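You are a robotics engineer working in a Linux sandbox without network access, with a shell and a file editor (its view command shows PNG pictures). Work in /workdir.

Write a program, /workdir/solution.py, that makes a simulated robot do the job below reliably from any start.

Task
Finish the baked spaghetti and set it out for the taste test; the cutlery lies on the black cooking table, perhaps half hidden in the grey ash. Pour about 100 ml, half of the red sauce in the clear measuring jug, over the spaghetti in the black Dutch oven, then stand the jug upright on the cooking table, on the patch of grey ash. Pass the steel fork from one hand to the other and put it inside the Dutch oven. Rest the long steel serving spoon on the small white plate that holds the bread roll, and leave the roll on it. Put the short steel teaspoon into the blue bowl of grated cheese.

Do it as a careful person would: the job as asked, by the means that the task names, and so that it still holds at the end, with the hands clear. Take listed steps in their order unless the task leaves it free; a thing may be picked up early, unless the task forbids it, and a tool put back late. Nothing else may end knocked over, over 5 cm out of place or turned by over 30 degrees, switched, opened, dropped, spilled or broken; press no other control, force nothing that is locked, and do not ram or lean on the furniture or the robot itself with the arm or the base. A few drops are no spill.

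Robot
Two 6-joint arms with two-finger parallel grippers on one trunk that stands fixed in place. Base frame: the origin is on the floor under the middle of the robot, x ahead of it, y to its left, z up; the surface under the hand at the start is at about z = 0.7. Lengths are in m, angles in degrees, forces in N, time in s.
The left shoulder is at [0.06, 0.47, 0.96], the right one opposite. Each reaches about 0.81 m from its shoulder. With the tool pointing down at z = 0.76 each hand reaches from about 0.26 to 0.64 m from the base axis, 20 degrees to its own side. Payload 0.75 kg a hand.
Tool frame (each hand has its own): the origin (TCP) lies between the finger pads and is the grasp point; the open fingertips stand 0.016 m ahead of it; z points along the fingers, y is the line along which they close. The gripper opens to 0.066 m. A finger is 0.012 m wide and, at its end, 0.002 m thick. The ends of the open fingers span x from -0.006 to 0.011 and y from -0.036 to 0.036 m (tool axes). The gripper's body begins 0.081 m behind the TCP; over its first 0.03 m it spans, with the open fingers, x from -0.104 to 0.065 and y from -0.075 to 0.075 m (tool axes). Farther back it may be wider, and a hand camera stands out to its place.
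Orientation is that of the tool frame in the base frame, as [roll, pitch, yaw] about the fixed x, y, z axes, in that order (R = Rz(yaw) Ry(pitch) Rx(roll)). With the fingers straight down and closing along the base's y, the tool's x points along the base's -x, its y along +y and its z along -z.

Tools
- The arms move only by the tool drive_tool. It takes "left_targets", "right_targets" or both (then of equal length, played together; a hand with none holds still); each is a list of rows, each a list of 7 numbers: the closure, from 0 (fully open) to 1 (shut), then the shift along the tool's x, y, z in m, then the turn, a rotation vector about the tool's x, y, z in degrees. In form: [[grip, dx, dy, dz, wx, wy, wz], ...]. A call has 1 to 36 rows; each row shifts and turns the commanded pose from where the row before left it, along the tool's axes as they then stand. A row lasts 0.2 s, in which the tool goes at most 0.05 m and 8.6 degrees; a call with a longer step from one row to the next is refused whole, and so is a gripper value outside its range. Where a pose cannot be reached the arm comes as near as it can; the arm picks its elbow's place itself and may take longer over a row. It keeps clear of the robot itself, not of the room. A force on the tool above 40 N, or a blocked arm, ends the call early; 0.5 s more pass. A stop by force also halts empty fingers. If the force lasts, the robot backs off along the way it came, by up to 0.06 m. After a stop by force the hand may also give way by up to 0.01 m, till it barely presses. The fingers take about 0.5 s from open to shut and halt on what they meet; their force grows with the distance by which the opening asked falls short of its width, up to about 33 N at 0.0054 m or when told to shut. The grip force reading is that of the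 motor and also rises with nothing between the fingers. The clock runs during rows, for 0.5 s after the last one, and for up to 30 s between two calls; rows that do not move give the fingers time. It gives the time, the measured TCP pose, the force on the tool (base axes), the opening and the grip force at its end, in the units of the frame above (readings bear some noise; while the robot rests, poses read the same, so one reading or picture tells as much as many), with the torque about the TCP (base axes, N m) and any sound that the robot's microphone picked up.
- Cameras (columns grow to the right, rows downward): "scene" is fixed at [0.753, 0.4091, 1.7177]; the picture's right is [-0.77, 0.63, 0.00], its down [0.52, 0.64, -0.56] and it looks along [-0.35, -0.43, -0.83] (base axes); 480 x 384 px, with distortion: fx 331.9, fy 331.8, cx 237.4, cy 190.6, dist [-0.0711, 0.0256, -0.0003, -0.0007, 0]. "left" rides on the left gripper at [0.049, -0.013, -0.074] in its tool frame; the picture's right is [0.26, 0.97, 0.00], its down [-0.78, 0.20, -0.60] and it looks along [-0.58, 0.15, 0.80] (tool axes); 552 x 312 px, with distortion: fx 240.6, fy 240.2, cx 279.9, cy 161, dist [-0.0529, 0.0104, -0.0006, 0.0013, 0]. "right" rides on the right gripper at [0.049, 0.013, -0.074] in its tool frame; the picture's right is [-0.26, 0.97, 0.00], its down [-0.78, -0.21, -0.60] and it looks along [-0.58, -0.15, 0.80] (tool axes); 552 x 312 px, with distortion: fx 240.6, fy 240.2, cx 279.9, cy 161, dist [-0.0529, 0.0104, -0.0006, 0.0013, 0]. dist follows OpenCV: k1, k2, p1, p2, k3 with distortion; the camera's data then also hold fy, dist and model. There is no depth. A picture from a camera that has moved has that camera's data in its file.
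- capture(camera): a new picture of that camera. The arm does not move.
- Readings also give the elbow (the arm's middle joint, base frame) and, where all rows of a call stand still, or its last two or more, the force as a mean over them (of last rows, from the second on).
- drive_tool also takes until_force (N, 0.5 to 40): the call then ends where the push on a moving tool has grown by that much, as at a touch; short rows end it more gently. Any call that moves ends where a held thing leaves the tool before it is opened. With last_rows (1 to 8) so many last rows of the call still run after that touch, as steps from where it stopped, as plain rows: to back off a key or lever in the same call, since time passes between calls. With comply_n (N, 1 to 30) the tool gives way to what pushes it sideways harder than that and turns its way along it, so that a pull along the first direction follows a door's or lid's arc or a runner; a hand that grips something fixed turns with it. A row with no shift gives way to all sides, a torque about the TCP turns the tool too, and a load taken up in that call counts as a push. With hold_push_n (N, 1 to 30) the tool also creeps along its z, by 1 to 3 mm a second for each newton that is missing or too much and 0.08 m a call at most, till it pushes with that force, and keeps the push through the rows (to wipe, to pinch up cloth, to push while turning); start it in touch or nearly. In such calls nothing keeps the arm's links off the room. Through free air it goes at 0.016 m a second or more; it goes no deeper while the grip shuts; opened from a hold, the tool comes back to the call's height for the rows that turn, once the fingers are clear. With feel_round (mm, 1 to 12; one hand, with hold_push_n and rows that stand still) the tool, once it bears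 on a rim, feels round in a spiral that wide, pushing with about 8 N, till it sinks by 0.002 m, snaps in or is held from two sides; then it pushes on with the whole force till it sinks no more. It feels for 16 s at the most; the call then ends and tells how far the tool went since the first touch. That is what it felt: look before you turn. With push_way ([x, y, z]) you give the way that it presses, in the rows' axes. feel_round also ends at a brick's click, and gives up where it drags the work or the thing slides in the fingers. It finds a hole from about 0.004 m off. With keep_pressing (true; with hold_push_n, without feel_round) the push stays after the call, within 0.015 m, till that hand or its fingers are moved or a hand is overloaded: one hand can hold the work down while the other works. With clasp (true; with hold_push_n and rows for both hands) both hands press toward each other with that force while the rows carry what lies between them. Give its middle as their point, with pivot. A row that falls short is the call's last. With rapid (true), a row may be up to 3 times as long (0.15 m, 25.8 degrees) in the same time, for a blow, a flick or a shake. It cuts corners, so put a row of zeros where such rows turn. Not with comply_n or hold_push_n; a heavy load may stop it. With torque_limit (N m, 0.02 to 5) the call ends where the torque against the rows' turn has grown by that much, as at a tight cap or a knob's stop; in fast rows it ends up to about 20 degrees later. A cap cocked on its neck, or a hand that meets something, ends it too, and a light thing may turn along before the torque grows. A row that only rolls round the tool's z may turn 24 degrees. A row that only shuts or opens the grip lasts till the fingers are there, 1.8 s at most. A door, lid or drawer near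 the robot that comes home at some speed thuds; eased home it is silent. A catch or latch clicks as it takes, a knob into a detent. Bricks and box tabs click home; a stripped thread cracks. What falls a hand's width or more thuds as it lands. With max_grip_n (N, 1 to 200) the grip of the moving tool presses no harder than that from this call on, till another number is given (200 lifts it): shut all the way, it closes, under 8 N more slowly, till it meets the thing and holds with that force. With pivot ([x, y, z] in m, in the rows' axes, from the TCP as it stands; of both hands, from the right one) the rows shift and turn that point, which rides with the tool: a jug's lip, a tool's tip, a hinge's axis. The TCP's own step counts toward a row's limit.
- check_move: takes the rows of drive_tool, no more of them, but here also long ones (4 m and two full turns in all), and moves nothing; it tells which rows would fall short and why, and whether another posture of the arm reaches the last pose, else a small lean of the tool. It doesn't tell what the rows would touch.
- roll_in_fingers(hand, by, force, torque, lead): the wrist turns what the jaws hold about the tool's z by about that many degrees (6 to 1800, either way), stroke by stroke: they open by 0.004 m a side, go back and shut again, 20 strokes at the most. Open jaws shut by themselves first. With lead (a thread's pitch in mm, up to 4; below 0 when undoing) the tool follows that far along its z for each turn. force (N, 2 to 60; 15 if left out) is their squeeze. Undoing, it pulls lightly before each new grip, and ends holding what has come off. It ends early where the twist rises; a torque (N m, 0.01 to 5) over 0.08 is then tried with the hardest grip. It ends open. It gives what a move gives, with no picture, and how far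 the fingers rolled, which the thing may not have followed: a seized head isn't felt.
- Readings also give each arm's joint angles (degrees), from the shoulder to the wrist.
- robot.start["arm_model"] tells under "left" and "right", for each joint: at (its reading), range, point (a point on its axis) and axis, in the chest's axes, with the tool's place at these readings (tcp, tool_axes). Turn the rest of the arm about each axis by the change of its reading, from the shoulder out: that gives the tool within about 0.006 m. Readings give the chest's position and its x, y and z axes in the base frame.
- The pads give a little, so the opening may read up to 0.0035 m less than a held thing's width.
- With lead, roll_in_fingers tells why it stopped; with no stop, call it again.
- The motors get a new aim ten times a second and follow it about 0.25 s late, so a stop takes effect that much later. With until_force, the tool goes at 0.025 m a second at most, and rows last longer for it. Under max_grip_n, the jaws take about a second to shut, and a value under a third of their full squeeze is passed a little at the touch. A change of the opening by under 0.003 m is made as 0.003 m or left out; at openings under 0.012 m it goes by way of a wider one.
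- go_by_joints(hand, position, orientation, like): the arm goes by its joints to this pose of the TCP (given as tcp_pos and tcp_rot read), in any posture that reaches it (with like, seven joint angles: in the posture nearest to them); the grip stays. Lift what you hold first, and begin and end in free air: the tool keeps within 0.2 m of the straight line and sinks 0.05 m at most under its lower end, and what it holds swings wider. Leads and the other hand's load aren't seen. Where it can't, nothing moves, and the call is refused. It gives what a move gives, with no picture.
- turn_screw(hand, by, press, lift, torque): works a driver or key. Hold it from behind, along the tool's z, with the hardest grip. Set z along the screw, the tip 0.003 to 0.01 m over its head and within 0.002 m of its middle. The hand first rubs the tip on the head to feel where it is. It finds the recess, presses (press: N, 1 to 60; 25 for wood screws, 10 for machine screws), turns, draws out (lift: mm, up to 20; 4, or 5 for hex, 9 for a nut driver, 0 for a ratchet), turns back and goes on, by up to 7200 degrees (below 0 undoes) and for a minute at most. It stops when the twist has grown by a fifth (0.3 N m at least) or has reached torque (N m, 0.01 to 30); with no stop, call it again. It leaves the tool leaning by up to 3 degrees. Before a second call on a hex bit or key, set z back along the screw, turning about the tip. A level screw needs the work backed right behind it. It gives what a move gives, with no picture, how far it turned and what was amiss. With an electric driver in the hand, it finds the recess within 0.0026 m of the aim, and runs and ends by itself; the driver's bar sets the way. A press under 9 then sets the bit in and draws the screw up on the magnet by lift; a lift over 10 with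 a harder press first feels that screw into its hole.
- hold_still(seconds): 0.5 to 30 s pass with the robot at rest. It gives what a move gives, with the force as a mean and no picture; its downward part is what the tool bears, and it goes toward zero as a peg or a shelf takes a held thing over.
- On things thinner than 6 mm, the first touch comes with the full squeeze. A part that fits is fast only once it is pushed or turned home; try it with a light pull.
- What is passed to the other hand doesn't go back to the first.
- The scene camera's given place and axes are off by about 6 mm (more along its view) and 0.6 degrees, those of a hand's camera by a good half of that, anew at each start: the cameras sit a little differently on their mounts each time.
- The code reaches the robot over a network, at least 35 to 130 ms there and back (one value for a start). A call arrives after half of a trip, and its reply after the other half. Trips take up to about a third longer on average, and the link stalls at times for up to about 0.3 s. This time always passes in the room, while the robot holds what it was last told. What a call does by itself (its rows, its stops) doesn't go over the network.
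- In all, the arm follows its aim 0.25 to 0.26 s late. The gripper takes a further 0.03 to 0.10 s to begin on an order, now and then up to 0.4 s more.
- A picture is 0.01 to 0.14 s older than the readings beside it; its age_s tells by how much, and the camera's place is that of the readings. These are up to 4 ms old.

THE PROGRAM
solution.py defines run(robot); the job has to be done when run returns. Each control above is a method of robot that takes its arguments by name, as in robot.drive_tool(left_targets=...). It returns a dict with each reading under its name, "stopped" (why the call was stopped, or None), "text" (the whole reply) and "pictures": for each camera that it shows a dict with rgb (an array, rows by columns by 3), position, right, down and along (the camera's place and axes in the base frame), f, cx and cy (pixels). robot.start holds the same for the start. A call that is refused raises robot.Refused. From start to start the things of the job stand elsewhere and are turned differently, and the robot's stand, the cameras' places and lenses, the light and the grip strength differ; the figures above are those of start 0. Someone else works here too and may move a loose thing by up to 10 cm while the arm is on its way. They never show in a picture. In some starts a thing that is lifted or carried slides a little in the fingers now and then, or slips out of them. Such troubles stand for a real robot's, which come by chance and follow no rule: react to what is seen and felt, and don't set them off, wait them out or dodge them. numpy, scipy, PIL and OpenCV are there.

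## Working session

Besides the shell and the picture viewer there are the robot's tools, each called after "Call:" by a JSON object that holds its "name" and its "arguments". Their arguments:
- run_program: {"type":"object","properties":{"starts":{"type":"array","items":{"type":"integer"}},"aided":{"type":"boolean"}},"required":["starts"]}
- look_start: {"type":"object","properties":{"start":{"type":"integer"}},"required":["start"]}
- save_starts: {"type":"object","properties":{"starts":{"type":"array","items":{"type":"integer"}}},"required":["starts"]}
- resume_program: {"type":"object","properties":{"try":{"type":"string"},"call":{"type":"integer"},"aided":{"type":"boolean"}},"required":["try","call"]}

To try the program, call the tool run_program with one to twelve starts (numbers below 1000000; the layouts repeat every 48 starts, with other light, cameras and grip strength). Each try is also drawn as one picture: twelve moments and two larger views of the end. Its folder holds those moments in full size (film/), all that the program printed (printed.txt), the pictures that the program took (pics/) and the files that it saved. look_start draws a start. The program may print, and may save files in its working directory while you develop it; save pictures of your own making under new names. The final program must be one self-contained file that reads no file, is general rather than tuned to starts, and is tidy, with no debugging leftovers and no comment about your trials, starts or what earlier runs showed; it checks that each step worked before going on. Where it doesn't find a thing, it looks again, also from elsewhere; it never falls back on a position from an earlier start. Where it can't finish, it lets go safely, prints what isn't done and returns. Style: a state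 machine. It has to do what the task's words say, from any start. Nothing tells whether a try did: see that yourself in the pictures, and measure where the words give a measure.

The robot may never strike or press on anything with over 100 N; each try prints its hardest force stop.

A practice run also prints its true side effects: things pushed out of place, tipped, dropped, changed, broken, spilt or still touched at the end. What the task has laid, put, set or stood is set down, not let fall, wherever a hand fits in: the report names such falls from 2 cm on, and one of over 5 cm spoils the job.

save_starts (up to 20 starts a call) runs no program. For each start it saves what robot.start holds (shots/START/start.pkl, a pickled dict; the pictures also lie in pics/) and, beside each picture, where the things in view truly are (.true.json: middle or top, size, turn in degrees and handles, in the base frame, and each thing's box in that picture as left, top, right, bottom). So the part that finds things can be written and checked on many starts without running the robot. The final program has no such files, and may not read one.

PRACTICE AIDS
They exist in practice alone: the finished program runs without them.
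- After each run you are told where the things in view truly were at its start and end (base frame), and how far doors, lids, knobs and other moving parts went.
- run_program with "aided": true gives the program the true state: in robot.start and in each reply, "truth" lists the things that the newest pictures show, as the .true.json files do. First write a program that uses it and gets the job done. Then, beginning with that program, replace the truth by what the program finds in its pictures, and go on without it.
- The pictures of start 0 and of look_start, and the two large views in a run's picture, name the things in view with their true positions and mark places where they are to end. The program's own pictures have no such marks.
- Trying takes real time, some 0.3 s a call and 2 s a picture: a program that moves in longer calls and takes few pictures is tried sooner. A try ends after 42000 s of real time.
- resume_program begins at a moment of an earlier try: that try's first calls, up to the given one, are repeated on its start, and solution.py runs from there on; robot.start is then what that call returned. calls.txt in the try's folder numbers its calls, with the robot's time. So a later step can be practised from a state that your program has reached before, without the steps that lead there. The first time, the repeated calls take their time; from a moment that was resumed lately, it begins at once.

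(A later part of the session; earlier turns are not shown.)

```bash
cd /workdir && cat src/head.py src/a_geometry.py src/b_views.py
```

```text
import cv2
import numpy as np
from scipy import linalg, ndimage, optimize
from scipy.spatial import cKDTree
from scipy.spatial.transform import Rotation


# ------------------------------------------------------------------ geometry

UP = np.array([0.0, 0.0, 1.0])
TABLE_Z = 0.70


def unit(v):
    v = np.asarray(v, float)
    return v / np.maximum(np.linalg.norm(v, axis=-1, keepdims=True), 1e-12)


def wrap(degrees):
    return (np.asarray(degrees) + 180.0) % 360.0 - 180.0


def heading(degrees):
    """Level unit vectors with the given bearings."""
    a = np.radians(degrees)
    return np.stack([np.cos(a), np.sin(a), np.zeros_like(a)], -1)


def bearing(v):
    v = np.asarray(v)
    return np.degrees(np.arctan2(v[..., 1], v[..., 0]))


def shift(x, y=None, z=None):
    """Translations as 4 x 4 poses, from vectors or from their three parts."""
    p = np.asarray(x, float) if y is None else np.stack(np.broadcast_arrays(x, y, z), -1)
    T = np.tile(np.eye(4), p.shape[:-1] + (1, 1))
    T[..., :3, 3] = p
    return T


def turn(axis, degrees):
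    """Rotations about the x, y or z axis as 4 x 4 poses."""
    a = np.radians(np.asarray(degrees, float))
    i, j = {"x": (1, 2), "y": (2, 0), "z": (0, 1)}[axis]
    T = np.tile(np.eye(4), a.shape + (1, 1))
    T[..., i, i] = T[..., j, j] = np.cos(a)
    T[..., j, i] = np.sin(a)
    T[..., i, j] = -np.sin(a)
    return T


def make_pose(R, p):
    T = shift(p)
    T[..., :3, :3] = R
    return T


def inverse(T):
    R = np.swapaxes(T[..., :3, :3], -1, -2)
    return make_pose(R, -(R @ T[..., :3, 3:])[..., 0])


def carry(T, points):
    """Points (n x 3) taken through one pose or many."""
    return np.asarray(points) @ np.swapaxes(T[..., :3, :3], -1, -2) + T[..., None, :3, 3]


def nudged(T, change):
    """Poses shifted by change[:3] and turned about their origins by change[3:] (radians), in base axes."""
    change = np.asarray(change)
    R = Rotation.from_rotvec(change[..., 3:].reshape(-1, 3)).as_matrix().reshape(change.shape[:-1] + (3, 3))
    return make_pose(R @ T[..., :3, :3], T[..., :3, 3] + change[..., :3])


def difference(A, B):
    """The change for which nudged(A, change) is B."""
    R = B[..., :3, :3] @ np.swapaxes(A[..., :3, :3], -1, -2)
    spin = Rotation.from_matrix(R.reshape(-1, 3, 3)).as_rotvec().reshape(R.shape[:-1])
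    return np.concatenate([B[..., :3, 3] - A[..., :3, 3], spin], -1)


def apart(A, B):
    """Distance (m) and angle (degrees) between poses."""
    change = difference(A, B)
    return np.linalg.norm(change[..., :3], axis=-1), np.degrees(np.linalg.norm(change[..., 3:], axis=-1))


def line(A, B):
    """Closely spaced poses along the straight way from A to B."""
    distance, angle = apart(A, B)
    count = int(max(distance / 0.008, angle / 2.5)) + 2
    return nudged(A, np.linspace(0, 1, count)[:, None] * difference(A, B))


def through(*poses):
    return np.concatenate([line(A, B) for A, B in zip(poses, poses[1:])])


def raised(T, height):
    return shift(0, 0, height) @ T


def combinations(*values):
    """All combinations of the values, as one flat array for each argument."""
    return [v.ravel() for v in np.meshgrid(*values, indexing="ij")]


# ------------------------------------------------------------------ pictures

class View:
    """A picture with its camera. `tool` is the read pose of the hand that carries the camera."""

    def __init__(self, picture, arm=None):
        self.rgb = np.asarray(picture["rgb"])
        self.height, self.width = self.rgb.shape[:2]
        self.K = np.array([[picture["f"], 0, picture["cx"]],
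                           [0, picture.get("fy", picture["f"]), picture["cy"]], [0, 0, 1.0]])
        self.dist = np.array(picture.get("dist", np.zeros(5)), float)
        u, _, vt = np.linalg.svd(np.array([picture["right"], picture["down"], picture["along"]]).T)
        camera = make_pose(u @ vt, picture["position"])
        self.arm = arm
        self.tool = arm.read.copy() if arm else camera
        self.open_view = arm.open_view(arm.opening) if arm else np.ones(self.rgb.shape[:2], np.float32)
        self.mount = inverse(self.tool) @ camera
        self.basis = arm.error_basis(self.tool) if arm else None
        self.place(self.basis @ arm.error_weights if arm else np.zeros(6))
        self.located = arm is None

    def place(self, error):
        """Takes the camera's carrier to be off its reading by `error`."""
        self.error = error
        self.true_tool = nudged(self.tool, error)
        self.pose = self.true_tool @ self.mount
        self.eye = self.pose[:3, 3]

    def local(self, points):
        return (np.asarray(points) - self.eye) @ self.pose[:3, :3]

    def project(self, points):
        return self.to_pixels(self.local(points))

    def to_pixels(self, p):
        depth = np.maximum(p[..., 2], 1e-4)
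        x, y = np.clip(p[..., 0] / depth, -3, 3), np.clip(p[..., 1] / depth, -3, 3)
        k1, k2, p1, p2, _ = self.dist
        r2 = x * x + y * y
        radial = 1 + k1 * r2 + k2 * r2 * r2
        u = x * radial + 2 * p1 * x * y + p2 * (r2 + 2 * x * x)
        v = y * radial + p1 * (r2 + 2 * y * y) + 2 * p2 * x * y
        return np.stack([self.K[0, 0] * u + self.K[0, 2], self.K[1, 1] * v + self.K[1, 2]], -1)

    def slopes(self, pixels):
        pixels = np.asarray(pixels, float).reshape(-1, 1, 2)
        return cv2.undistortPoints(pixels, self.K, self.dist).reshape(-1, 2)

    def rays(self, pixels):
        s = self.slopes(pixels)
        return unit(np.c_[s, np.ones(len(s))] @ self.pose[:3, :3].T)

    def on_level(self, pixels, z):
        rays = self.rays(pixels)
        return self.eye + rays * ((z - self.eye[2]) / np.minimum(rays[:, 2], -1e-3))[:, None]

    def sample(self, image, points):
        """Values of an image of this view at the given points in space; 0 outside the picture."""
        return pick(image, self.project(points))


def pick(image, pixels):
    """Interpolated values of an image at pixels (... x 2); 0 outside the picture."""
    shape = pixels.shape[:-1]
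    count = int(np.prod(shape))
    flat = np.zeros((-(-max(count, 1) // 1024) * 1024, 2), np.float32)
    flat[:count] = pixels.reshape(-1, 2)
    values = cv2.remap(image, flat.reshape(-1, 1024, 2), None, cv2.INTER_LINEAR)
    return values.reshape((-1,) + image.shape[2:])[:count].reshape(shape + image.shape[2:])


def level_grid(low, high, step, z):
    """Points of a level grid; rows run along x and columns along y."""
    x, y = np.meshgrid(np.arange(low[0], high[0], step), np.arange(low[1], high[1], step), indexing="ij")
    return np.stack([x, y, np.full_like(x, z)], -1)


class TableMap:
    """Landmarks on the table top, by which the true poses of the hands are found.

    The joint readings are some degrees off. Each picture is matched to the landmarks, and a
    bundle adjustment then fits the landmarks, the pictures' poses and each arm's error model.
    """

    LOW, HIGH = (0.17, -0.25), (0.72, 0.50)
    LEVEL, LEVEL_SPREAD = TABLE_Z + 0.003, 0.004
    SCENE_SPREAD = np.r_[[0.005] * 3, [np.radians(0.45)] * 3]
    HAND_SPREAD = np.r_[[0.0015] * 3, [np.radians(0.4)] * 3]

    def __init__(self, arms):
        self.arms = arms
        self.sift = cv2.SIFT_create(contrastThreshold=0.012)
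        self.views = []
        self.points = np.zeros((0, 3))
        self.looks = np.zeros((0, 128), np.float32)
        self.owner = np.zeros(0, int)
        self.sightings = []

    def features(self, view):
        step = 0.001
        grid = level_grid(self.LOW, self.HIGH, step, self.LEVEL)
        grey = view.sample(cv2.cvtColor(view.rgb, cv2.COLOR_RGB2GRAY), grid)
        usable = view.sample(view.open_view, grid) > 0.99
        usable &= unit(view.eye - grid)[..., 2] > 0.35
        usable = cv2.erode(usable.astype(np.uint8), np.ones((7, 7)))
        keys, looks = self.sift.detectAndCompute(grey, usable)
        if looks is None:
            return np.zeros((0, 3)), np.zeros((0, 128), np.float32)
        points = np.array([[self.LOW[0] + k.pt[1] * step, self.LOW[1] + k.pt[0] * step, self.LEVEL] for k in keys])
        _, first = np.unique(np.round(points / step), axis=0, return_index=True)
        return points[first], looks[first]

    def match(self, points, looks, within):
        """Pairs (feature, landmark) that look alike, lie near each other and agree on one plane."""
        if len(points) < 12 or len(self.points) < 12:
            return np.zeros((2, 0), int)
        gaps = (looks ** 2).sum(1)[:, None] + (self.looks ** 2).sum(1) - 2 * looks @ self.looks.T
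        near = np.hypot(*(np.subtract.outer(points[:, k], self.points[:, k]) for k in (0, 1))) < within
        gaps = np.where(near, gaps, np.inf)
        best = gaps.argmin(1)
        least = gaps.min(1)
        elsewhere = np.hypot(*(np.subtract.outer(self.points[best, k], self.points[:, k]) for k in (0, 1))) > 0.004
        ours = np.flatnonzero((least < 0.68 * np.where(elsewhere, gaps, np.inf).min(1)) & (least < 300 ** 2))
        if len(ours) < 12:
            return np.zeros((2, 0), int)
        _, agree = cv2.findHomography(points[ours, :2], self.points[best[ours], :2], cv2.RANSAC, 0.003, maxIters=5000)
        ours = ours[agree[:, 0] > 0] if agree is not None else ours[:0]
        return np.array([ours, best[ours]])

    def add(self, view, first=False):
        """Finds the true pose of a view and keeps its landmarks. Tells whether that succeeded."""
        points, looks = self.features(view)
        ours, theirs = self.match(points, looks, 0.09)
        if not first and len(ours) < 16:
            return False
        new = np.setdiff1d(np.arange(len(points)), ours)
        if len(self.points):
            new = new[:0] if len(self.points) > 9000 else new
        marks = np.r_[theirs, len(self.points) + np.arange(len(new))].astype(int)
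        pixels = view.project(points[np.r_[ours, new].astype(int)])
        self.sightings.append((marks, view.slopes(pixels) if len(pixels) else pixels))
        self.points = np.vstack([self.points, points[new]])
        self.looks = np.vstack([self.looks, looks[new]])
        self.views.append(view)
        view.located = True
        self.adjust()
        return True

    def adjust(self, rounds=6):
        views, count = self.views, len(self.views)
        seen_in = np.concatenate([np.full(len(marks), k) for k, (marks, _) in enumerate(self.sightings)])
        marks = np.concatenate([marks for marks, _ in self.sightings])
        slopes = np.vstack([slopes for _, slopes in self.sightings])
        shared = np.bincount(marks)[marks] > 1
        used, mark = np.unique(marks[shared], return_inverse=True)
        which, slope = seen_in[shared], slopes[shared]
        focal = np.array([view.K[0, 0] for view in views])[which]
        prior = self.prior()
        for k in range(rounds if len(used) else 0):
            R = np.array([view.pose[:3, :3] for view in views])[which]
            eye = np.array([view.eye for view in views])[which]
            pivot = np.array([view.true_tool[:3, 3] for view in views])[which]
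            X = self.points[used][mark]
            p = ((X - eye)[:, None] @ R)[:, 0]
            seen = p[:, :2] / p[:, 2:]
            miss = (slope - seen) * focal[:, None]
            scale = max(0.6, 20.0 / 4 ** k)
            weight = 1 / (1 + (miss ** 2).sum(1) / scale ** 2) / 0.6 ** 2
            by_point = (np.swapaxes(R[:, :, :2], 1, 2) - seen[:, :, None] * R[:, None, :, 2]) * (focal / p[:, 2])[:, None, None]
            by_view = np.concatenate([-by_point, np.cross(by_point, (X - pivot)[:, None])], 2)
            point_t = np.swapaxes(by_point, 1, 2) * weight[:, None, None]
            view_t = np.swapaxes(by_view, 1, 2) * weight[:, None, None]

            PP, gp = np.zeros((len(used), 3, 3)), np.zeros((len(used), 3))
            VV, gv = np.zeros((count, 6, 6)), np.zeros((count, 6))
            VP = np.zeros((len(used), count, 6, 3))
            np.add.at(PP, mark, point_t @ by_point)
            np.add.at(gp, mark, (point_t @ miss[:, :, None])[..., 0])
            np.add.at(VV, which, view_t @ by_view)
            np.add.at(gv, which, (view_t @ miss[:, :, None])[..., 0])
            np.add.at(VP, (mark, which), view_t @ by_point)
            rise = self.LEVEL - self.points[used, 2]
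            flat = 1 / (self.LEVEL_SPREAD ** 2 + rise ** 2)
            PP[:, 2, 2] += flat
            gp[:, 2] += flat * rise
            PP = np.linalg.inv(PP + np.eye(3))
            VP = VP.reshape(len(used), 6 * count, 3)
            reduced = VP @ PP
            errors = np.concatenate([view.error for view in views])
            H = linalg.block_diag(*VV) + prior - np.tensordot(reduced, VP, ((0, 2), (0, 2)))
            g = gv.ravel() - prior @ errors - np.tensordot(reduced, gp, ((0, 2), (0, 1)))
            change = np.linalg.solve(H, g)
            self.points[used] += (PP @ (gp - change @ VP)[:, :, None])[..., 0]
            for view, step in zip(views, change.reshape(count, 6)):
                view.place(difference(view.tool, nudged(view.true_tool, step)))

        for view, (own, slopes) in zip(views, self.sightings):
            alone = ~np.isin(own, used)
            rays = np.c_[slopes[alone], np.ones(alone.sum())] @ view.pose[:3, :3].T
            self.points[own[alone]] = view.eye + rays * ((self.LEVEL - view.eye[2]) / rays[:, 2:])
        for arm in self.arms:
            own = [view for view in views if view.arm is arm]
            if own:
                basis = np.vstack([view.basis / self.HAND_SPREAD[:, None] for view in own])
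                errors = np.concatenate([view.error / self.HAND_SPREAD for view in own])
                arm.error_weights = np.linalg.solve(basis.T @ basis + np.eye(basis.shape[1]), basis.T @ errors)

    def prior(self):
        """Inverse covariance of all views' pose errors; views of one arm share its error model."""
        size = 6 * len(self.views)
        spread = np.zeros((size, size))
        for i, a in enumerate(self.views):
            for j, b in enumerate(self.views):
                block = spread[6 * i:6 * i + 6, 6 * j:6 * j + 6]
                if a.arm and a.arm is b.arm:
                    block += a.basis @ b.basis.T
                if i == j:
                    block += np.diag((self.HAND_SPREAD if a.arm else self.SCENE_SPREAD) ** 2)
        return np.linalg.inv(spread)
```

```bash
cd /workdir && cat src/c_arm.py src/e_room.py dev/rec.py dev/exp2.py
```

```text
# ------------------------------------------------------------------ arms

class Setback(Exception):
    """A step did not go as planned; the state machine decides how to go on."""


FULL_OPENING = 0.066
TIP = 0.016
# Cross sections of a finger: tool z, least and greatest tool x, thickness.
FINGER = np.array([[TIP, -0.006, 0.006, 0.003], [-0.030, -0.014, 0.016, 0.026],
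                   [-0.050, -0.022, 0.026, 0.038], [-0.081, -0.020, 0.024, 0.036]])
# The gripper's body, cameras and wrist as balls: tool x, y, z and radius.
PALM = np.array([[x, y, -0.099, 0.019] for x in (-0.01, 0.01) for y in np.linspace(-0.058, 0.058, 7)]
                + [[-0.080, 0, -0.108, 0.031], [-0.045, 0, -0.110, 0.022], [0.047, -0.012, -0.096, 0.019],
                   [0.047, 0.012, -0.096, 0.019]] + [[0, 0, z, 0.038] for z in (-0.135, -0.165, -0.195)])


def finger_section(z):
    return [np.interp(-z, -FINGER[:, 0], FINGER[:, k]) for k in (1, 2, 3)]


def hand_balls(opening):
    balls = []
    for z in (0.013, 0.007, 0.0, -0.008, -0.018, -0.030, -0.045, -0.062):
        low, high, thickness = finger_section(z)
        radius = max(thickness / 2, 0.003)
        balls += [[x, side * (opening + thickness) / 2, z, radius]
                  for x in (low + radius * 0.8, high - radius * 0.8) for side in (-1, 1)]
    return np.vstack([balls, PALM])


class Arm:
    """One arm. Poses given to it are true poses of the TCP; it converts them to its own readings."""

    ELBOW = np.array([0.06, 0.0, 0.3])
    FOREARM, HAND = 0.3, 0.1997
    LOWEST = np.array([-170, -95, 30, -160, 14, -169.0])
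    HIGHEST = np.array([170, 67, 168, 160, 118, 169.0])
    FRICTION = np.array([0.15, 1.0, 0.55, 0.25, 0.35, 0.3])

    def __init__(self, robot, name):
        self.robot, self.name = robot, name
        start = robot.start
        self.shoulder = np.array(start["arm_model"][name]["point"][1]) + start["chest position"]
        self.note(start)
        self.command = self.read.copy()
        self.closure = 0.0
        self.lag = np.array([0, 0.4, 0, 0, 0, 0.0])
        self.error_weights = np.zeros(self.error_basis(self.read).shape[-1])
        self.load = None
        self.masks = {}
        self.camera = View(start["pictures"][name])
        self.mount = inverse(self.read) @ self.camera.pose

    def note(self, reply):
        R = Rotation.from_euler("xyz", reply[self.name + "_tcp_rot"], degrees=True).as_matrix()
        self.read = make_pose(R, reply[self.name + "_tcp_pos"])
        self.opening = reply[self.name + "_gripper_width"]

    # kinematics

    def frames(self, q):
        """The frames of the six joints and of the TCP."""
        q = np.moveaxis(np.asarray(q), -1, 0)
        waist = shift(self.shoulder) @ turn("z", q[0])
        upper = waist @ turn("y", q[1])
        fore = upper @ shift(self.ELBOW) @ turn("y", q[2])
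        roll = fore @ shift(0, 0, self.FOREARM) @ turn("z", q[3])
        wrist = roll @ turn("y", q[4])
        hand = wrist @ turn("z", q[5])
        return waist, upper, fore, roll, wrist, hand, hand @ shift(0, 0, self.HAND)

    def forward(self, q):
        return self.frames(q)[-1]

    def joints(self, T):
        """Joint angles with the elbow up and the wrist bent down; the arm is stretched where T is too far."""
        wrist = T[..., :3, 3] - self.HAND * T[..., :3, 2] - self.shoulder
        upper, offset = np.linalg.norm(self.ELBOW), np.degrees(np.arctan2(self.ELBOW[0], self.ELBOW[2]))
        span = np.linalg.norm(wrist, axis=-1)

        def arccos(x):
            return np.degrees(np.arccos(np.clip(x, -1, 1)))

        waist = bearing(wrist)
        elbow = arccos((span ** 2 - upper ** 2 - self.FOREARM ** 2) / (2 * upper * self.FOREARM)) + offset
        lift = arccos(wrist[..., 2] / span) - arccos((span ** 2 + upper ** 2 - self.FOREARM ** 2) / (2 * upper * span)) - offset
        M = turn("y", -lift - elbow) @ turn("z", -waist) @ T
        twist = np.degrees(np.arctan2(M[..., 2, 1], -M[..., 2, 0]))
        return np.stack([waist, lift, elbow, bearing(M[..., :3, 2]), arccos(M[..., 2, 2]), twist], -1)

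    def leeway(self, q):
        """Degrees left to the nearest joint limit."""
        return np.minimum(q - self.LOWEST, self.HIGHEST - q).min(-1)

    def error_basis(self, T):
        """The ways in which the true pose may differ from a read one, each scaled to its usual size:
        joint offsets, sag of the joints, a misplaced base and a misplaced camera."""
        frames = self.frames(self.joints(T))
        tcp = T[..., :3, 3]
        columns = []

        def swing(axis, pivot, degrees):
            axis = np.broadcast_to(axis, tcp.shape) * np.radians(degrees)
            columns.append(np.concatenate([np.cross(axis, tcp - pivot), axis], -1))

        def slide(axis, metres):
            columns.append(np.concatenate([np.broadcast_to(axis, tcp.shape) * metres, 0 * tcp], -1))

        weight_at = tcp - 0.1 * T[..., :3, 2]
        for frame, along, offset, sag in zip(frames, (2, 1, 1, 2, 1, 2), (1.5, 1.5, 1.5, 3, 2, 2.5), (0, 1, 2, 8, 8, 0)):
            axis, pivot = frame[..., :3, along], frame[..., :3, 3]
            swing(axis, pivot, offset)
            if sag:
                swing(axis, pivot, sag * (np.cross(weight_at - pivot, -UP) * axis).sum(-1, keepdims=True))
        for k in range(3):
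            slide(np.eye(3)[k], 0.007)
            swing(np.eye(3)[k], self.shoulder, 1.2)
            slide(T[..., :3, k], 0.004)
            swing(T[..., :3, k], tcp, 1.0)
        return np.stack(columns, -1)

    def as_true(self, T):
        return nudged(T, self.error_basis(T) @ self.error_weights)

    def as_read(self, T):
        read = T
        for _ in range(2):
            read = nudged(T, -self.error_basis(read) @ self.error_weights)
        return read

    @property
    def pose(self):
        return self.as_true(self.read)

    def balls(self, T, opening=None, load=None):
        """Centres and radii of balls that cover the arm, the hand and a load (points in the tool frame)."""
        hand = hand_balls(self.opening if opening is None else opening)
        if load is not None:
            hand = np.vstack([hand, np.c_[load, np.full(len(load), 0.002)]])
        frames = self.frames(self.joints(T))
        elbow, wrist = frames[2][..., None, :3, 3], frames[3][..., None, :3, 3]
        forearm = elbow + np.linspace(0, 0.87, 8)[:, None] * (wrist - elbow)
        return np.concatenate([carry(T, hand[:, :3]), forearm], -2), np.r_[hand[:, 3], [0.034] * 8]

    def open_view(self, opening):
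        """Where the hand's camera sees past the fingers (1) and where not (0)."""
        key = round(opening / 0.002)
        if key not in self.masks:
            mask = np.ones(self.camera.rgb.shape[:2], np.uint8)
            for side in (-1, 1):
                slices = []
                for z in np.linspace(TIP, -0.064, 17):
                    low, high, thickness = finger_section(z)
                    corners = [[x, side * (opening / 2 + y), z] for x in (low, high + 0.001) for y in (0, thickness + 0.002)]
                    slices.append(self.camera.to_pixels(carry(inverse(self.mount), corners)))
                for pair in zip(slices, slices[1:]):
                    cv2.fillConvexPoly(mask, cv2.convexHull(np.vstack(pair).astype(np.int32)), 0)
            self.masks[key] = cv2.erode(mask, np.ones((15, 15))).astype(np.float32)
        return self.masks[key]

    # motion

    def send(self, commands, **options):
        """Drives through commanded poses, one to a row."""
        for first in range(0, len(commands), 36):
            poses = np.concatenate([[self.command], commands[first:first + 36]])
            steps = inverse(poses[:-1]) @ poses[1:]
            turns = Rotation.from_matrix(steps[:, :3, :3]).as_rotvec(degrees=True)
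            rows = np.c_[np.full(len(steps), self.closure), steps[:, :3, 3], turns].tolist()
            reply = self.robot.drive_tool(**{self.name + "_targets": rows}, **options)
            self.note(reply)
            self.command = poses[-1]
            if reply["stopped"] or "out of reach" in reply["text"]:
                self.command = self.read.copy()
                raise Setback(f"the {self.name} arm was held up ({reply['stopped'] or 'out of reach'})")

    def follow(self, path, pace=1.0, free=True):
        """Moves along true poses at a share of full pace, with a lead against the joints' friction.
        In free moves the remaining lag is learnt."""
        now = self.joints(self.read)
        q = self.joints(self.as_read(path))
        q += np.linspace(1, 0, len(q))[:, None] ** 4 * wrap(now - q[0])
        poses = self.forward(q)
        distance, angle = apart(poses[:-1], poses[1:])
        effort = np.maximum(np.maximum(distance / 0.028, angle / 6.0), np.abs(np.diff(q, axis=0)).max(1) / 9.0)
        effort = np.r_[0, np.cumsum(effort / pace + 1e-9)]
        count = int(np.ceil(effort[-1])) + 2
        speed = np.minimum(np.minimum(np.arange(count) + 1, count - np.arange(count)), 3)
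        times = np.cumsum(speed) / speed.sum() * effort[-1]
        q = np.stack([np.interp(times, effort, q[:, k]) for k in range(6)], -1)

        lead = np.clip((self.joints(self.command) - now + self.lag) / self.FRICTION, -1, 1)
        commands, last = [self.command], now
        for row in q:
            lead, last = np.clip(lead + (row - last) / 0.06, -1, 1), row
            aim = self.forward(row - self.lag + lead * self.FRICTION)
            distance, angle = apart(commands[-1], aim)
            parts = int(max(distance / 0.046, angle / 8.0)) + 1
            commands += list(nudged(commands[-1], np.outer(np.arange(1, parts + 1) / parts, difference(commands[-1], aim))))
        self.send(np.array(commands[1:]))
        if free:
            self.lag += 0.8 * np.clip(self.joints(self.read) - q[-1], -1.5, 1.5)

    def settle(self, goal, within=0.0015, tries=4):
        """Corrects the pose until the TCP is near the goal; returns the distance left."""
        for _ in range(tries):
            distance, angle = apart(self.pose, goal)
            if distance < within and angle < within * 500:
                break
            self.follow(line(self.pose, goal), 0.4)
        return apart(self.pose, goal)[0]

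    def set_opening(self, opening, **options):
        self.closure = float(np.clip(1 - opening / FULL_OPENING, 0, 1))
        self.send(np.array([self.command] * 2), **options)

    def wait(self, seconds):
        self.note(self.robot.hold_still(seconds=seconds))


# ------------------------------------------------------------------ planning

class Room:
    """What is known of the surroundings, and the ways through them."""

    PLATFORM_EDGE, PLATFORM_TOP = 0.18, 0.835
    RAILING_TOP = 1.13
    DIRECTIONS = unit([d for d in np.ndindex(3, 3, 3) if d != (1, 1, 1)] - np.ones(3))

    def __init__(self, arms):
        self.arms = arms
        self.things = {}
        self.floor = 0.87
        self.wall = 0.59

    def obstacles(self, arm, ignore=()):
        """A search tree of points on the things and on the other arm."""
        clouds = [thing.points() for name, thing in self.things.items() if name not in ignore and not thing.held]
        for other in self.arms:
            if other is not arm and other.name not in ignore:
                centres, radii = other.balls(other.pose, load=None if "load" in ignore else other.load)
                clouds.append((centres[:, None] + radii[:, None, None] * self.DIRECTIONS).reshape(-1, 3))
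        return cKDTree(np.vstack(clouds + [[[9.0, 9.0, 9.0]]]))

    def gaps(self, tree, centres, radii, floor=True):
        """The free space round balls."""
        x, z = centres[..., 0], centres[..., 2]
        gap = np.minimum(tree.query(centres, distance_upper_bound=0.1)[0], 0.1)
        gap = np.minimum(gap, np.maximum(self.wall - x, z - self.RAILING_TOP))
        gap = np.minimum(gap, np.hypot(np.maximum(x - self.PLATFORM_EDGE, 0), np.maximum(z - self.PLATFORM_TOP, 0)))
        if floor:
            gap = np.minimum(gap, z - self.floor)
        return gap - radii

    def clearance(self, arm, poses, tree=None, opening=None, load=None, floor=True):
        """The least free space round an arm at each of the poses; -1 where the arm cannot take the pose."""
        tree = self.obstacles(arm) if tree is None else tree
        poses = np.asarray(poses)
        result = np.full(poses.shape[:-2], -1.0)
        near = arm.leeway(arm.joints(poses)) > -20
        if near.any():
            near[near] = arm.leeway(arm.joints(arm.as_read(poses[near]))) > 0
        if near.any():
            centres, radii = arm.balls(poses[near], opening, load)
            gaps = self.gaps(tree, centres, radii, floor).min(-1)
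            camera = carry(poses[near], PALM[14:15, :3])
            folded = np.linalg.norm(centres[:, -8:] - camera, axis=-1).min(-1) < 0.072
            result[near] = np.where(folded, -1.0, gaps)
        return result

    def passable(self, arm, path, tree, margin):
        """Whether the arm can follow a path; near its ends it may be as close to things as it is at those ends."""
        q = arm.joints(path)
        if np.abs(np.diff(q, axis=0)).max() > 25:
            return False
        gaps = self.clearance(arm, path, tree, load=arm.load)
        travelled = np.r_[0, np.cumsum(apart(path[:-1], path[1:])[0])]
        needed = np.minimum(gaps[0] - 0.003 + 0.15 * travelled, gaps[-1] - 0.003 + 0.15 * (travelled[-1] - travelled))
        if gaps[0] < -0.5:
            gaps, needed = gaps[travelled > 0.02], 0 * needed[travelled > 0.02]
        return bool(len(gaps) and np.all(gaps >= np.clip(needed, -0.02, margin)))

    def route(self, arm, goal, start=None, margin=0.02, level=False):
        """A free path to a pose, or None. With `level` the hand turns about the vertical only."""
        start = arm.pose if start is None else start
        tree = self.obstacles(arm)
        low = min(start[2, 3], goal[2, 3])
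        for height in low + np.array([0, 0.015, 0.04, 0.08, 0.13, 0.18, 0.24, 0.30]):
            A, B = (raised(T, max(0, height - T[2, 3])) for T in (start, goal))
            for middle in self.level_ways(arm, A, B) if level else self.joint_ways(arm, A, B):
                path = np.concatenate([line(start, A), middle, line(B, goal)])
                if self.passable(arm, path, tree, margin):
                    return path
        return None

    @staticmethod
    def joint_ways(arm, A, B):
        a, b = arm.joints(A), arm.joints(B)
        share = np.linspace(0, 1, int(np.abs(b - a).max() / 1.5) + 2)[:, None]
        for bulge in (0, 12, 25):
            yield arm.forward(a + share * (b - a) + np.sin(np.pi * share) * [0, -bulge, 0.6 * bulge, 0, 0.4 * bulge, 0])
        yield line(A, B)

    @staticmethod
    def level_ways(arm, A, B):
        R = B[:3, :3] @ A[:3, :3].T
        yaw = np.degrees(np.arctan2(R[1, 0] - R[0, 1], R[0, 0] + R[1, 1]))
        rest = difference(A, make_pose(turn("z", -yaw)[:3, :3] @ B[:3, :3], B[:3, 3]))
        across = np.cross(UP, unit(rest[:3]))
        for angle in (yaw, yaw - 360 * np.sign(yaw)):
            share = np.linspace(0, 1, int(max(abs(angle) / 2.5, np.linalg.norm(rest[:3]) / 0.008)) + 2)[:, None]
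            turned = nudged(nudged(A, share * rest), share * [0, 0, 0, 0, 0, np.radians(angle)])
            for bulge in (0, 0.04, -0.04, 0.09, -0.09):
                yield shift(np.sin(np.pi * share) * across * bulge) @ turned

    def outlooks(self, arm, points, distance, slants, earlier=(), worth=1.0):
        """Poses from which the arm's camera sees most of the points, best first.
        Directions from which earlier views have seen a point count for less."""
        points = np.asarray(points)
        slant, side, aim, roll = combinations(slants, np.arange(0, 360, 30), (-6, -22), np.arange(0, 360, 20))
        cameras = (shift(points.mean(0)) @ turn("z", side) @ turn("y", 180 - slant) @ shift(0, 0, -distance)
                   @ turn("z", roll) @ turn("x", aim))
        poses = cameras @ inverse(arm.mount)
        usable = self.clearance(arm, poses, load=arm.load) > 0.025
        usable &= arm.leeway(arm.joints(poses)) > 8
        poses, cameras = poses[usable], cameras[usable]
        if not len(poses):
            return poses
        eyes = cameras[:, None, :3, 3]
        gain = pick(arm.open_view(arm.opening), arm.camera.to_pixels(carry(inverse(cameras), points))) * worth
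        gain *= self.unhidden(eyes, points)
        for view in earlier:
            alike = np.exp(-(np.linalg.norm(unit(eyes - points) - unit(view.eye - points), axis=-1) / 0.5) ** 2)
            gain *= 1 - view.sample(view.open_view, points) * (0.3 + 0.6 * alike)
        travel = np.abs(arm.joints(poses) - arm.joints(arm.read)).max(1)
        return poses[np.argsort(-gain.sum(1) * (1 - travel / 1200))]

    def unhidden(self, eyes, points):
        """Whether the lines from the eyes to the points pass by the platform and the tall things."""
        rise = eyes - points
        spots = points + rise * ((self.PLATFORM_TOP - points[:, 2]) / rise[..., 2])[..., None]
        free = (spots[..., 0] > self.PLATFORM_EDGE) | (points[:, 2] > self.PLATFORM_TOP)
        for thing in self.things.values():
            if thing.held or not thing.shape.radius:
                continue
            centre, top = thing.pose[:3, 3], thing.pose[2, 3] + thing.shape.height
            outside = np.linalg.norm((points - centre)[:, :2], axis=-1) > thing.shape.radius + 0.05 * (thing.name == "jug")
            for share in (0.5, 1.0):
                spots = points + rise * (share * np.maximum(top - points[:, 2], 0) / rise[..., 2])[..., None]
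                free &= ~outside | (np.linalg.norm((spots - centre)[..., :2], axis=-1) > thing.shape.radius)
        return free


import pickle,time
class Rec:
    def __init__(s,robot):
        s.r=robot;s.start=robot.start;s.Refused=robot.Refused;s.log=[('start',{},s.cl(robot.start))]
    def cl(s,r): return {k:(v if k!='pictures' else {c:dict(p) for c,p in v.items()}) for k,v in r.items()}
    def __getattr__(s,n):
        def f(**k):
            r=getattr(s.r,n)(**k); s.log.append((n,k,s.cl(r))); return r
        return f
    def save(s): pickle.dump(s.log,open('log.pkl','wb'))
np.set_printoptions(precision=1,suppress=True,linewidth=220)
def run(robot):
    robot=Rec(robot)
    try: survey(robot)
    finally: robot.save()
def survey(robot):
    L,R=arms=[Arm(robot,n) for n in('left','right')];room=Room(arms);M=TableMap(arms)
    def go(a,T):
        p=room.route(a,T)
        if p is None: return False
        a.follow(p);return True
    def snap(a): return View(robot.capture(camera=a.name)['pictures'][a.name],a)
    def look(a,pts,dist,slants,earlier,worth=1.0):
        t=time.time()
        for T in room.outlooks(a,pts,dist,slants,earlier,worth)[:30]:
            if go(a,T):
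                v=snap(a);ok=M.add(v,not M.views);print(a.name,ok,(difference(T,a.pose)*[1e3,1e3,1e3,57,57,57]),v.error*[1e3,1e3,1e3,57,57,57],round(time.time()-t,1));earlier.append(v);return v
        print('no view')
    park=lambda a: shift(.28,a.shoulder[1]*1.0,1.12)@turn('y',180)
    print(go(R,park(R)),go(L,park(L)))
    scene=View(robot.capture(camera='scene')['pictures']['scene'])
    zone=level_grid((.24,.04),(.66,.44),.04,.705).reshape(-1,3);E=[]
    for i in range(6):
        look(L,zone,.36,(0,12,24),E)
        if i==2: print('scene',M.add(scene))
    T={t['name']:t for t in robot.start['truth']};c=np.array(T['measuring jug']['centre'])*[1,1,0];sp=np.array(T['cooking table coal spot']['top'])
    jug=np.vstack([c+heading(np.arange(0,360,30))*r+UP*z for r,z in((.105,.83),(.1,.76),(.05,.73))]+[sp+heading(np.arange(0,360,60))*.06])
    E=[]
    for i in range(2): look(L,jug,.3,(15,30,45),E)
    go(L,park(L))
    for i in range(3): look(R,jug,.3,(15,30,45),E)
    c=np.array(T['dutch oven']['centre'])*[1,1,0];E=[]
    for i in range(2): look(R,c+heading(np.arange(0,360,15))*.15+UP*.85,.33,(0,15,30),E)
    for d in ([0,0,-.05],[.01,0,0],[0,0,.004],[-.004,.003,0],[0,0,-.1]):
        G=shift(d)@R.pose;R.follow(line(R.pose,G),.4);e=[difference(G,R.pose)[:3]*1e3]
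        for k in range(3): R.settle(G,.001,1);e.append(difference(G,R.pose)[:3]*1e3)
        print(*e)
```

```bash
cd /workdir && cat dev/mont.py dev/cam.py dev/lib.py dev/t4.py dev/layouts.py && ls runs runs/006_start3 runs/006_start3/pics && cat runs/006_start3/printed.txt
```

```text
import sys,cv2,numpy as np,os
def mont(ims,cols,out,scale=1.0,labels=None):
    H=max(i.shape[0] for i in ims);W=max(i.shape[1] for i in ims)
    rows=(len(ims)+cols-1)//cols
    M=np.zeros((int(H*scale)*rows,int(W*scale)*cols,3),np.uint8)
    for k,im in enumerate(ims):
        if im.ndim==2: im=cv2.cvtColor(im,cv2.COLOR_GRAY2BGR)
        im=cv2.resize(im,(int(im.shape[1]*scale),int(im.shape[0]*scale)),interpolation=cv2.INTER_CUBIC if scale>=1 else cv2.INTER_AREA)
        if labels: cv2.putText(im,str(labels[k]),(3,14),0,0.5,(0,255,255),1)
        r,c=divmod(k,cols); y,x=r*int(H*scale),c*int(W*scale)
        M[y:y+im.shape[0],x:x+im.shape[1]]=im
    cv2.imwrite(out,M)
if __name__=='__main__':
    cols=int(sys.argv[1]);sc=float(sys.argv[2]);fs=sys.argv[3:]
    mont([cv2.imread(f) for f in fs],cols,'/workdir/dev/v.png',sc,[os.path.basename(f)[:-4] for f in fs])
import numpy as np, cv2, pickle, json
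from scipy.spatial.transform import Rotation as Rot
class Cam:
    def __init__(s,p):
        s.rgb=p['rgb']; s.C=np.array(p['position'],float)
        R=np.array([p['right'],p['down'],p['along']],float).T
        u,_,vt=np.linalg.svd(R); s.R=u@vt
        s.f=p['f'];s.fy=p['fy'];s.cx=p['cx'];s.cy=p['cy'];s.d=np.array(p['dist'],float)
        s.K=np.array([[s.f,0,s.cx],[0,s.fy,s.cy],[0,0,1]])
    def proj(s,P):
        q=(np.asarray(P,float)-s.C)@s.R
        z=np.maximum(q[...,2],1e-4);x=np.clip(q[...,0]/z,-3,3);y=np.clip(q[...,1]/z,-3,3)
        k1,k2,p1,p2,k3=s.d;r2=x*x+y*y;k=1+k1*r2+k2*r2*r2
        return np.stack([s.f*(x*k+2*p1*x*y+p2*(r2+2*x*x))+s.cx,s.fy*(y*k+p1*(r2+2*y*y)+2*p2*x*y)+s.cy],-1)
    def rayc(s,uv):
        n=cv2.undistortPoints(np.asarray(uv,float).reshape(-1,1,2),s.K,s.d).reshape(-1,2)
        return np.c_[n,np.ones(len(n))]
    def hit(s,uv,z=0.7):
        d=s.rayc(uv)@s.R.T
        return s.C+d*((z-s.C[2])/d[:,2])[:,None]
    def ortho(s,x0,x1,y0,y1,res,z=0.7,img=None):
        X,Y=np.meshgrid(np.arange(x0,x1,res),np.arange(y0,y1,res),indexing='ij')
        uv=s.proj(np.stack([X,Y,np.full_like(X,z)],-1)).astype(np.float32)
        return cv2.remap(s.rgb if img is None else img,uv[...,0],uv[...,1],cv2.INTER_CUBIC)
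def load_start(s):
    d=pickle.load(open(f'/workdir/shots/{s}/start.pkl','rb'));T={}
    for c in ['left','right','scene']:
        for t in json.load(open(f'/workdir/shots/{s}/pics/000_{c}.true.json'))['things']: T[t['name']]=t
    return d,T
def draw(im,cam,P,col,k=1,closed=False):
    P=np.asarray(P,float)
    if closed:P=np.vstack([P,P[:1]])
    Q=np.vstack([np.linspace(a,b,12) for a,b in zip(P[:-1],P[1:])])
    Q=Q[((Q-cam.C)@cam.R)[:,2]>0.02]
    if len(Q)>1: cv2.polylines(im,[np.round(((cam.proj(Q)+0.5)*k-0.5)*16).astype(np.int32)],False,col,1,cv2.LINE_AA,4)
import sys,pickle,json,time; sys.path.insert(0,'/workdir/dev')
for f in ('src/head.py','src/a_geometry.py','src/b_views.py','dev/exp_core.py'): exec(open('/workdir/'+f).read())
from mont import mont
np.set_printoptions(precision=1,suppress=True,linewidth=220)
class FakeRobot:
    def __init__(s,start): s.start=start
class DArm(XArm):
    error_weights=np.zeros(6)
    def error_basis(s,T): return np.diag([.008]*3+[.06]*3)
    def upd(s,r): XArm.upd(s,r); s.opening=r[s.name+'_gripper_width']
def finger_mask(name,opening):
    m=np.ones((312,552),np.float32)
    P=[np.array([[0,100],[215,78],[205,125],[125,312],[0,312]]),np.array([[335,118],[365,118],[552,200],[552,312],[355,312]])]
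    for p in P:
        if name=='right': p=np.c_[556-p[:,0],p[:,1]]
        cv2.fillPoly(m,[p.astype(np.int32)],0)
    return m
def load_views(run):
    log=pickle.load(open(f'/workdir/runs/{run}/log.pkl','rb'));rb=FakeRobot(log[0][2])
    arms={n:DArm(rb,n) for n in('left','right')};V=[]
    for k,(n,a,r) in enumerate(log):
        if 'left_tcp_pos' in r:
            for x in arms.values():x.upd(r)
        for c,p in r.get('pictures',{}).items():
            v=View(p,arms.get(c));v.name=c;v.k=k;v.truth=r.get('truth');v.q=arms[c].q if c in arms else None
            v.open_view=finger_mask(c,0) if c in arms else np.ones(v.rgb.shape[:2],np.float32)
            V.append(v)
    return log,arms,V
def draw(im,v,P,col,k=1,closed=False,n=8):
    P=np.asarray(P,float)
    if closed:P=np.vstack([P,P[:1]])
    Q=np.vstack([np.linspace(a,b,n) for a,b in zip(P[:-1],P[1:])])
    Q=Q[v.local(Q)[:,2]>0.02]
    if len(Q)>1: cv2.polylines(im,[np.round(((v.project(Q)+0.5)*k-0.5)*16).astype(np.int32)],False,col,1,cv2.LINE_AA,4)
from lib import *
run=sys.argv[1]
log,arms,V=load_views(run)
TableMap.HAND_SPREAD=np.r_[[.005]*3,[.025]*3]
M=TableMap(list(arms.values()))
order=[v for v in V if v.k>0 and v.arm][:3]; order+=[v for v in V if v.name=='scene'][-1:]; order+=[v for v in V if v not in order and v.arm]
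for i,v in enumerate(order):
    t=time.time()
    if v.arm: v.place(v.basis@v.arm.error_weights)
    n=len(M.points);ok=M.add(v,i==0)
    v.nm=(M.sightings[-1][0]<n).sum() if ok else 0
M.adjust(10)
for v in order:
    if v.nm: print(v.k,v.name[0],v.nm,v.q,v.error[:3]*1000,np.degrees(v.error[3:]))
print(len(M.points),time.time()-t)
pickle.dump((V,M.points),open(f'dev/ba_{run}.pkl','wb'))
import json,pickle,numpy as np
names=['measuring jug','dutch oven','cooking table coal spot','fork','serving spoon','bread plate','teaspoon','parmesan bowl','wire bail']
for s in range(48):
    T={}
    for c in ['left','right','scene']:
        for t in json.load(open(f'shots/{s}/pics/000_{c}.true.json'))['things']:
            T[t['name']]=t
    out=f'{s:2d} '
    for n in names:
        if n in T:
            t=T[n]; c=t.get('centre',t.get('top'))
            y=t.get('yaw',0)
            if 'handles' in t and n!='dutch oven':
                h=np.array(t['handles'][0])-c
                y=np.degrees(np.arctan2(h[1],h[0]))
            out+=f"{n.split()[-1][:4]}({c[0]:.2f},{c[1]:5.2f},{y:4.0f}) "
        else: out+=f"{n} MISSING "
    print(out, T['measuring jug']['foot_top_z'])
    others=set(T)-set(names)
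runs:
004_start1
005_start32
005_start44
006_start3

runs/006_start3:
calls.txt
film
film.png
log.pkl
pics
printed.txt
solution.py

runs/006_start3/pics:
000_left.json
000_left.png
000_right.json
000_right.png
000_scene.json
000_scene.png
004_scene.json
004_scene.png
006_left.json
006_left.png
009_left.json
009_left.png
011_left.json
011_left.png
014_left.json
014_left.png
018_left.json
018_left.png
021_left.json
021_left.png
023_left.json
023_left.png
026_left.json
026_left.png
031_right.json
031_right.png
033_right.json
033_right.png
036_right.json
036_right.png
038_right.json
038_right.png
041_right.json
041_right.png
True True
left True [-1.9 -3.9 -3.9  0.1  0.7 -0.3] [0. 0. 0. 0. 0. 0.] 3.5
left True [ 1.2 -5.7 -7.1 -0.4  0.8 -1.7] [  1.1  -1.4 -11.1   0.    1.9  -1.7] 8.5
left True [ 0.6 -2.3 -5.9 -0.5  0.3  0.3] [  3.5  -1.6 -12.3  -0.8   0.4  -1.4] 4.8
scene False
left True [ 3.7 -0.9  5.1 -0.1 -0.6  0.1] [ 5.2 -2.2 -9.4 -1.2  2.1 -1.9] 6.2
left True [-3.1 -1.8 -1.7 -0.2  0.1  0.1] [  2.3  -0.4 -13.4   0.3  -0.8  -0.1] 14.0
left True [ 1.6  1.7  1.9 -0.  -0.5  0.7] [  2.   -1.1 -11.7  -1.2  -0.3  -1.4] 7.0
left True [ 1.7  0.7  4.6  0.2 -0.2  0. ] [ 2.6 -1.9  1.9 -2.1 -0.3 -1.2] 6.2
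left True [-0.9 -0.5  1.   0.3  0.2 -0.3] [ 2.9 -0.8 -3.3 -1.5 -1.   0.6] 6.3
right True [-8.2  0.9 -5.5 -2.   0.9  2.2] [-3.1 -3.  -3.5 -2.   2.4  1.9] 8.2
right True [-2.6  0.2  0.4  0.1  0.2  0.5] [-1.8 -0.5 -2.7 -1.3  1.3  2.1] 5.2
right True [ 1.9 -0.1 -3.5  0.4  0.1 -0. ] [-4.4 -2.4 -3.9  0.9  1.3  2.9] 6.5
right False [-0.2  0.5  1.4  0.1 -0.1 -0.3] [-0.8 -5.4 -7.1 -1.8  4.   1.5] 5.2
right False [-3.1 -2.9 -1.3  0.6 -0.1 -0.1] [-3.4  1.4 -6.3 -0.1  2.   2.9] 5.6
[ 0.1  0.1 -4. ] [0.1 0.3 4.4] [-1.   0.7 -3.3] [-1.7  1.1  3.4]
[ 1.1 -0.3 -3.1] [ 0.8 -1.6  3.4] [-1.   0.2 -5.2] [1.6 0.  3.7]
[-0.2 -0.2  0.7] [-0.2 -0.2  0.7] [-0.2 -0.2  0.7] [-0.2 -0.2  0.7]
[-1.  -1.8 -1. ] [-0.4  0.7  1.1] [ 1.6 -0.2 -3.5] [-0.3 -0.3  3.2]
[-1.1  2.5 -4. ] [0.8 1.9 3.5] [-1.3  0.4 -3.6] [1.5 1.  3.6]
```

View /workdir/start0/pics/000_scene.png

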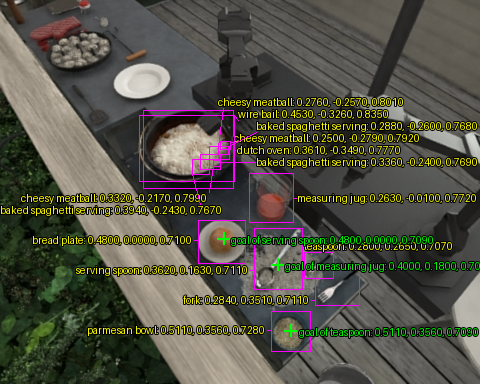

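```bash
cd /workdir && python3 dev/mont.py 3 1.0 runs/006_start3/pics/0{06,09,11,14,18,21,23,26}_left.png runs/006_start3/pics/0{31,33,36,38,41}_right.png runs/006_start3/pics/004_scene.png; sed -n 1,12p runs/006_start3/calls.txt | cut -c1-300
```

```text
1 4.4 s drive_tool
2 7.9 s drive_tool
3 8.0 s capture
4 11.1 s drive_tool
5 11.3 s capture
6 19.2 s drive_tool
7 19.3 s capture
8 23.0 s drive_tool
9 23.1 s capture
10 27.7 s drive_tool
11 27.8 s capture
12 36.9 s drive_tool
```

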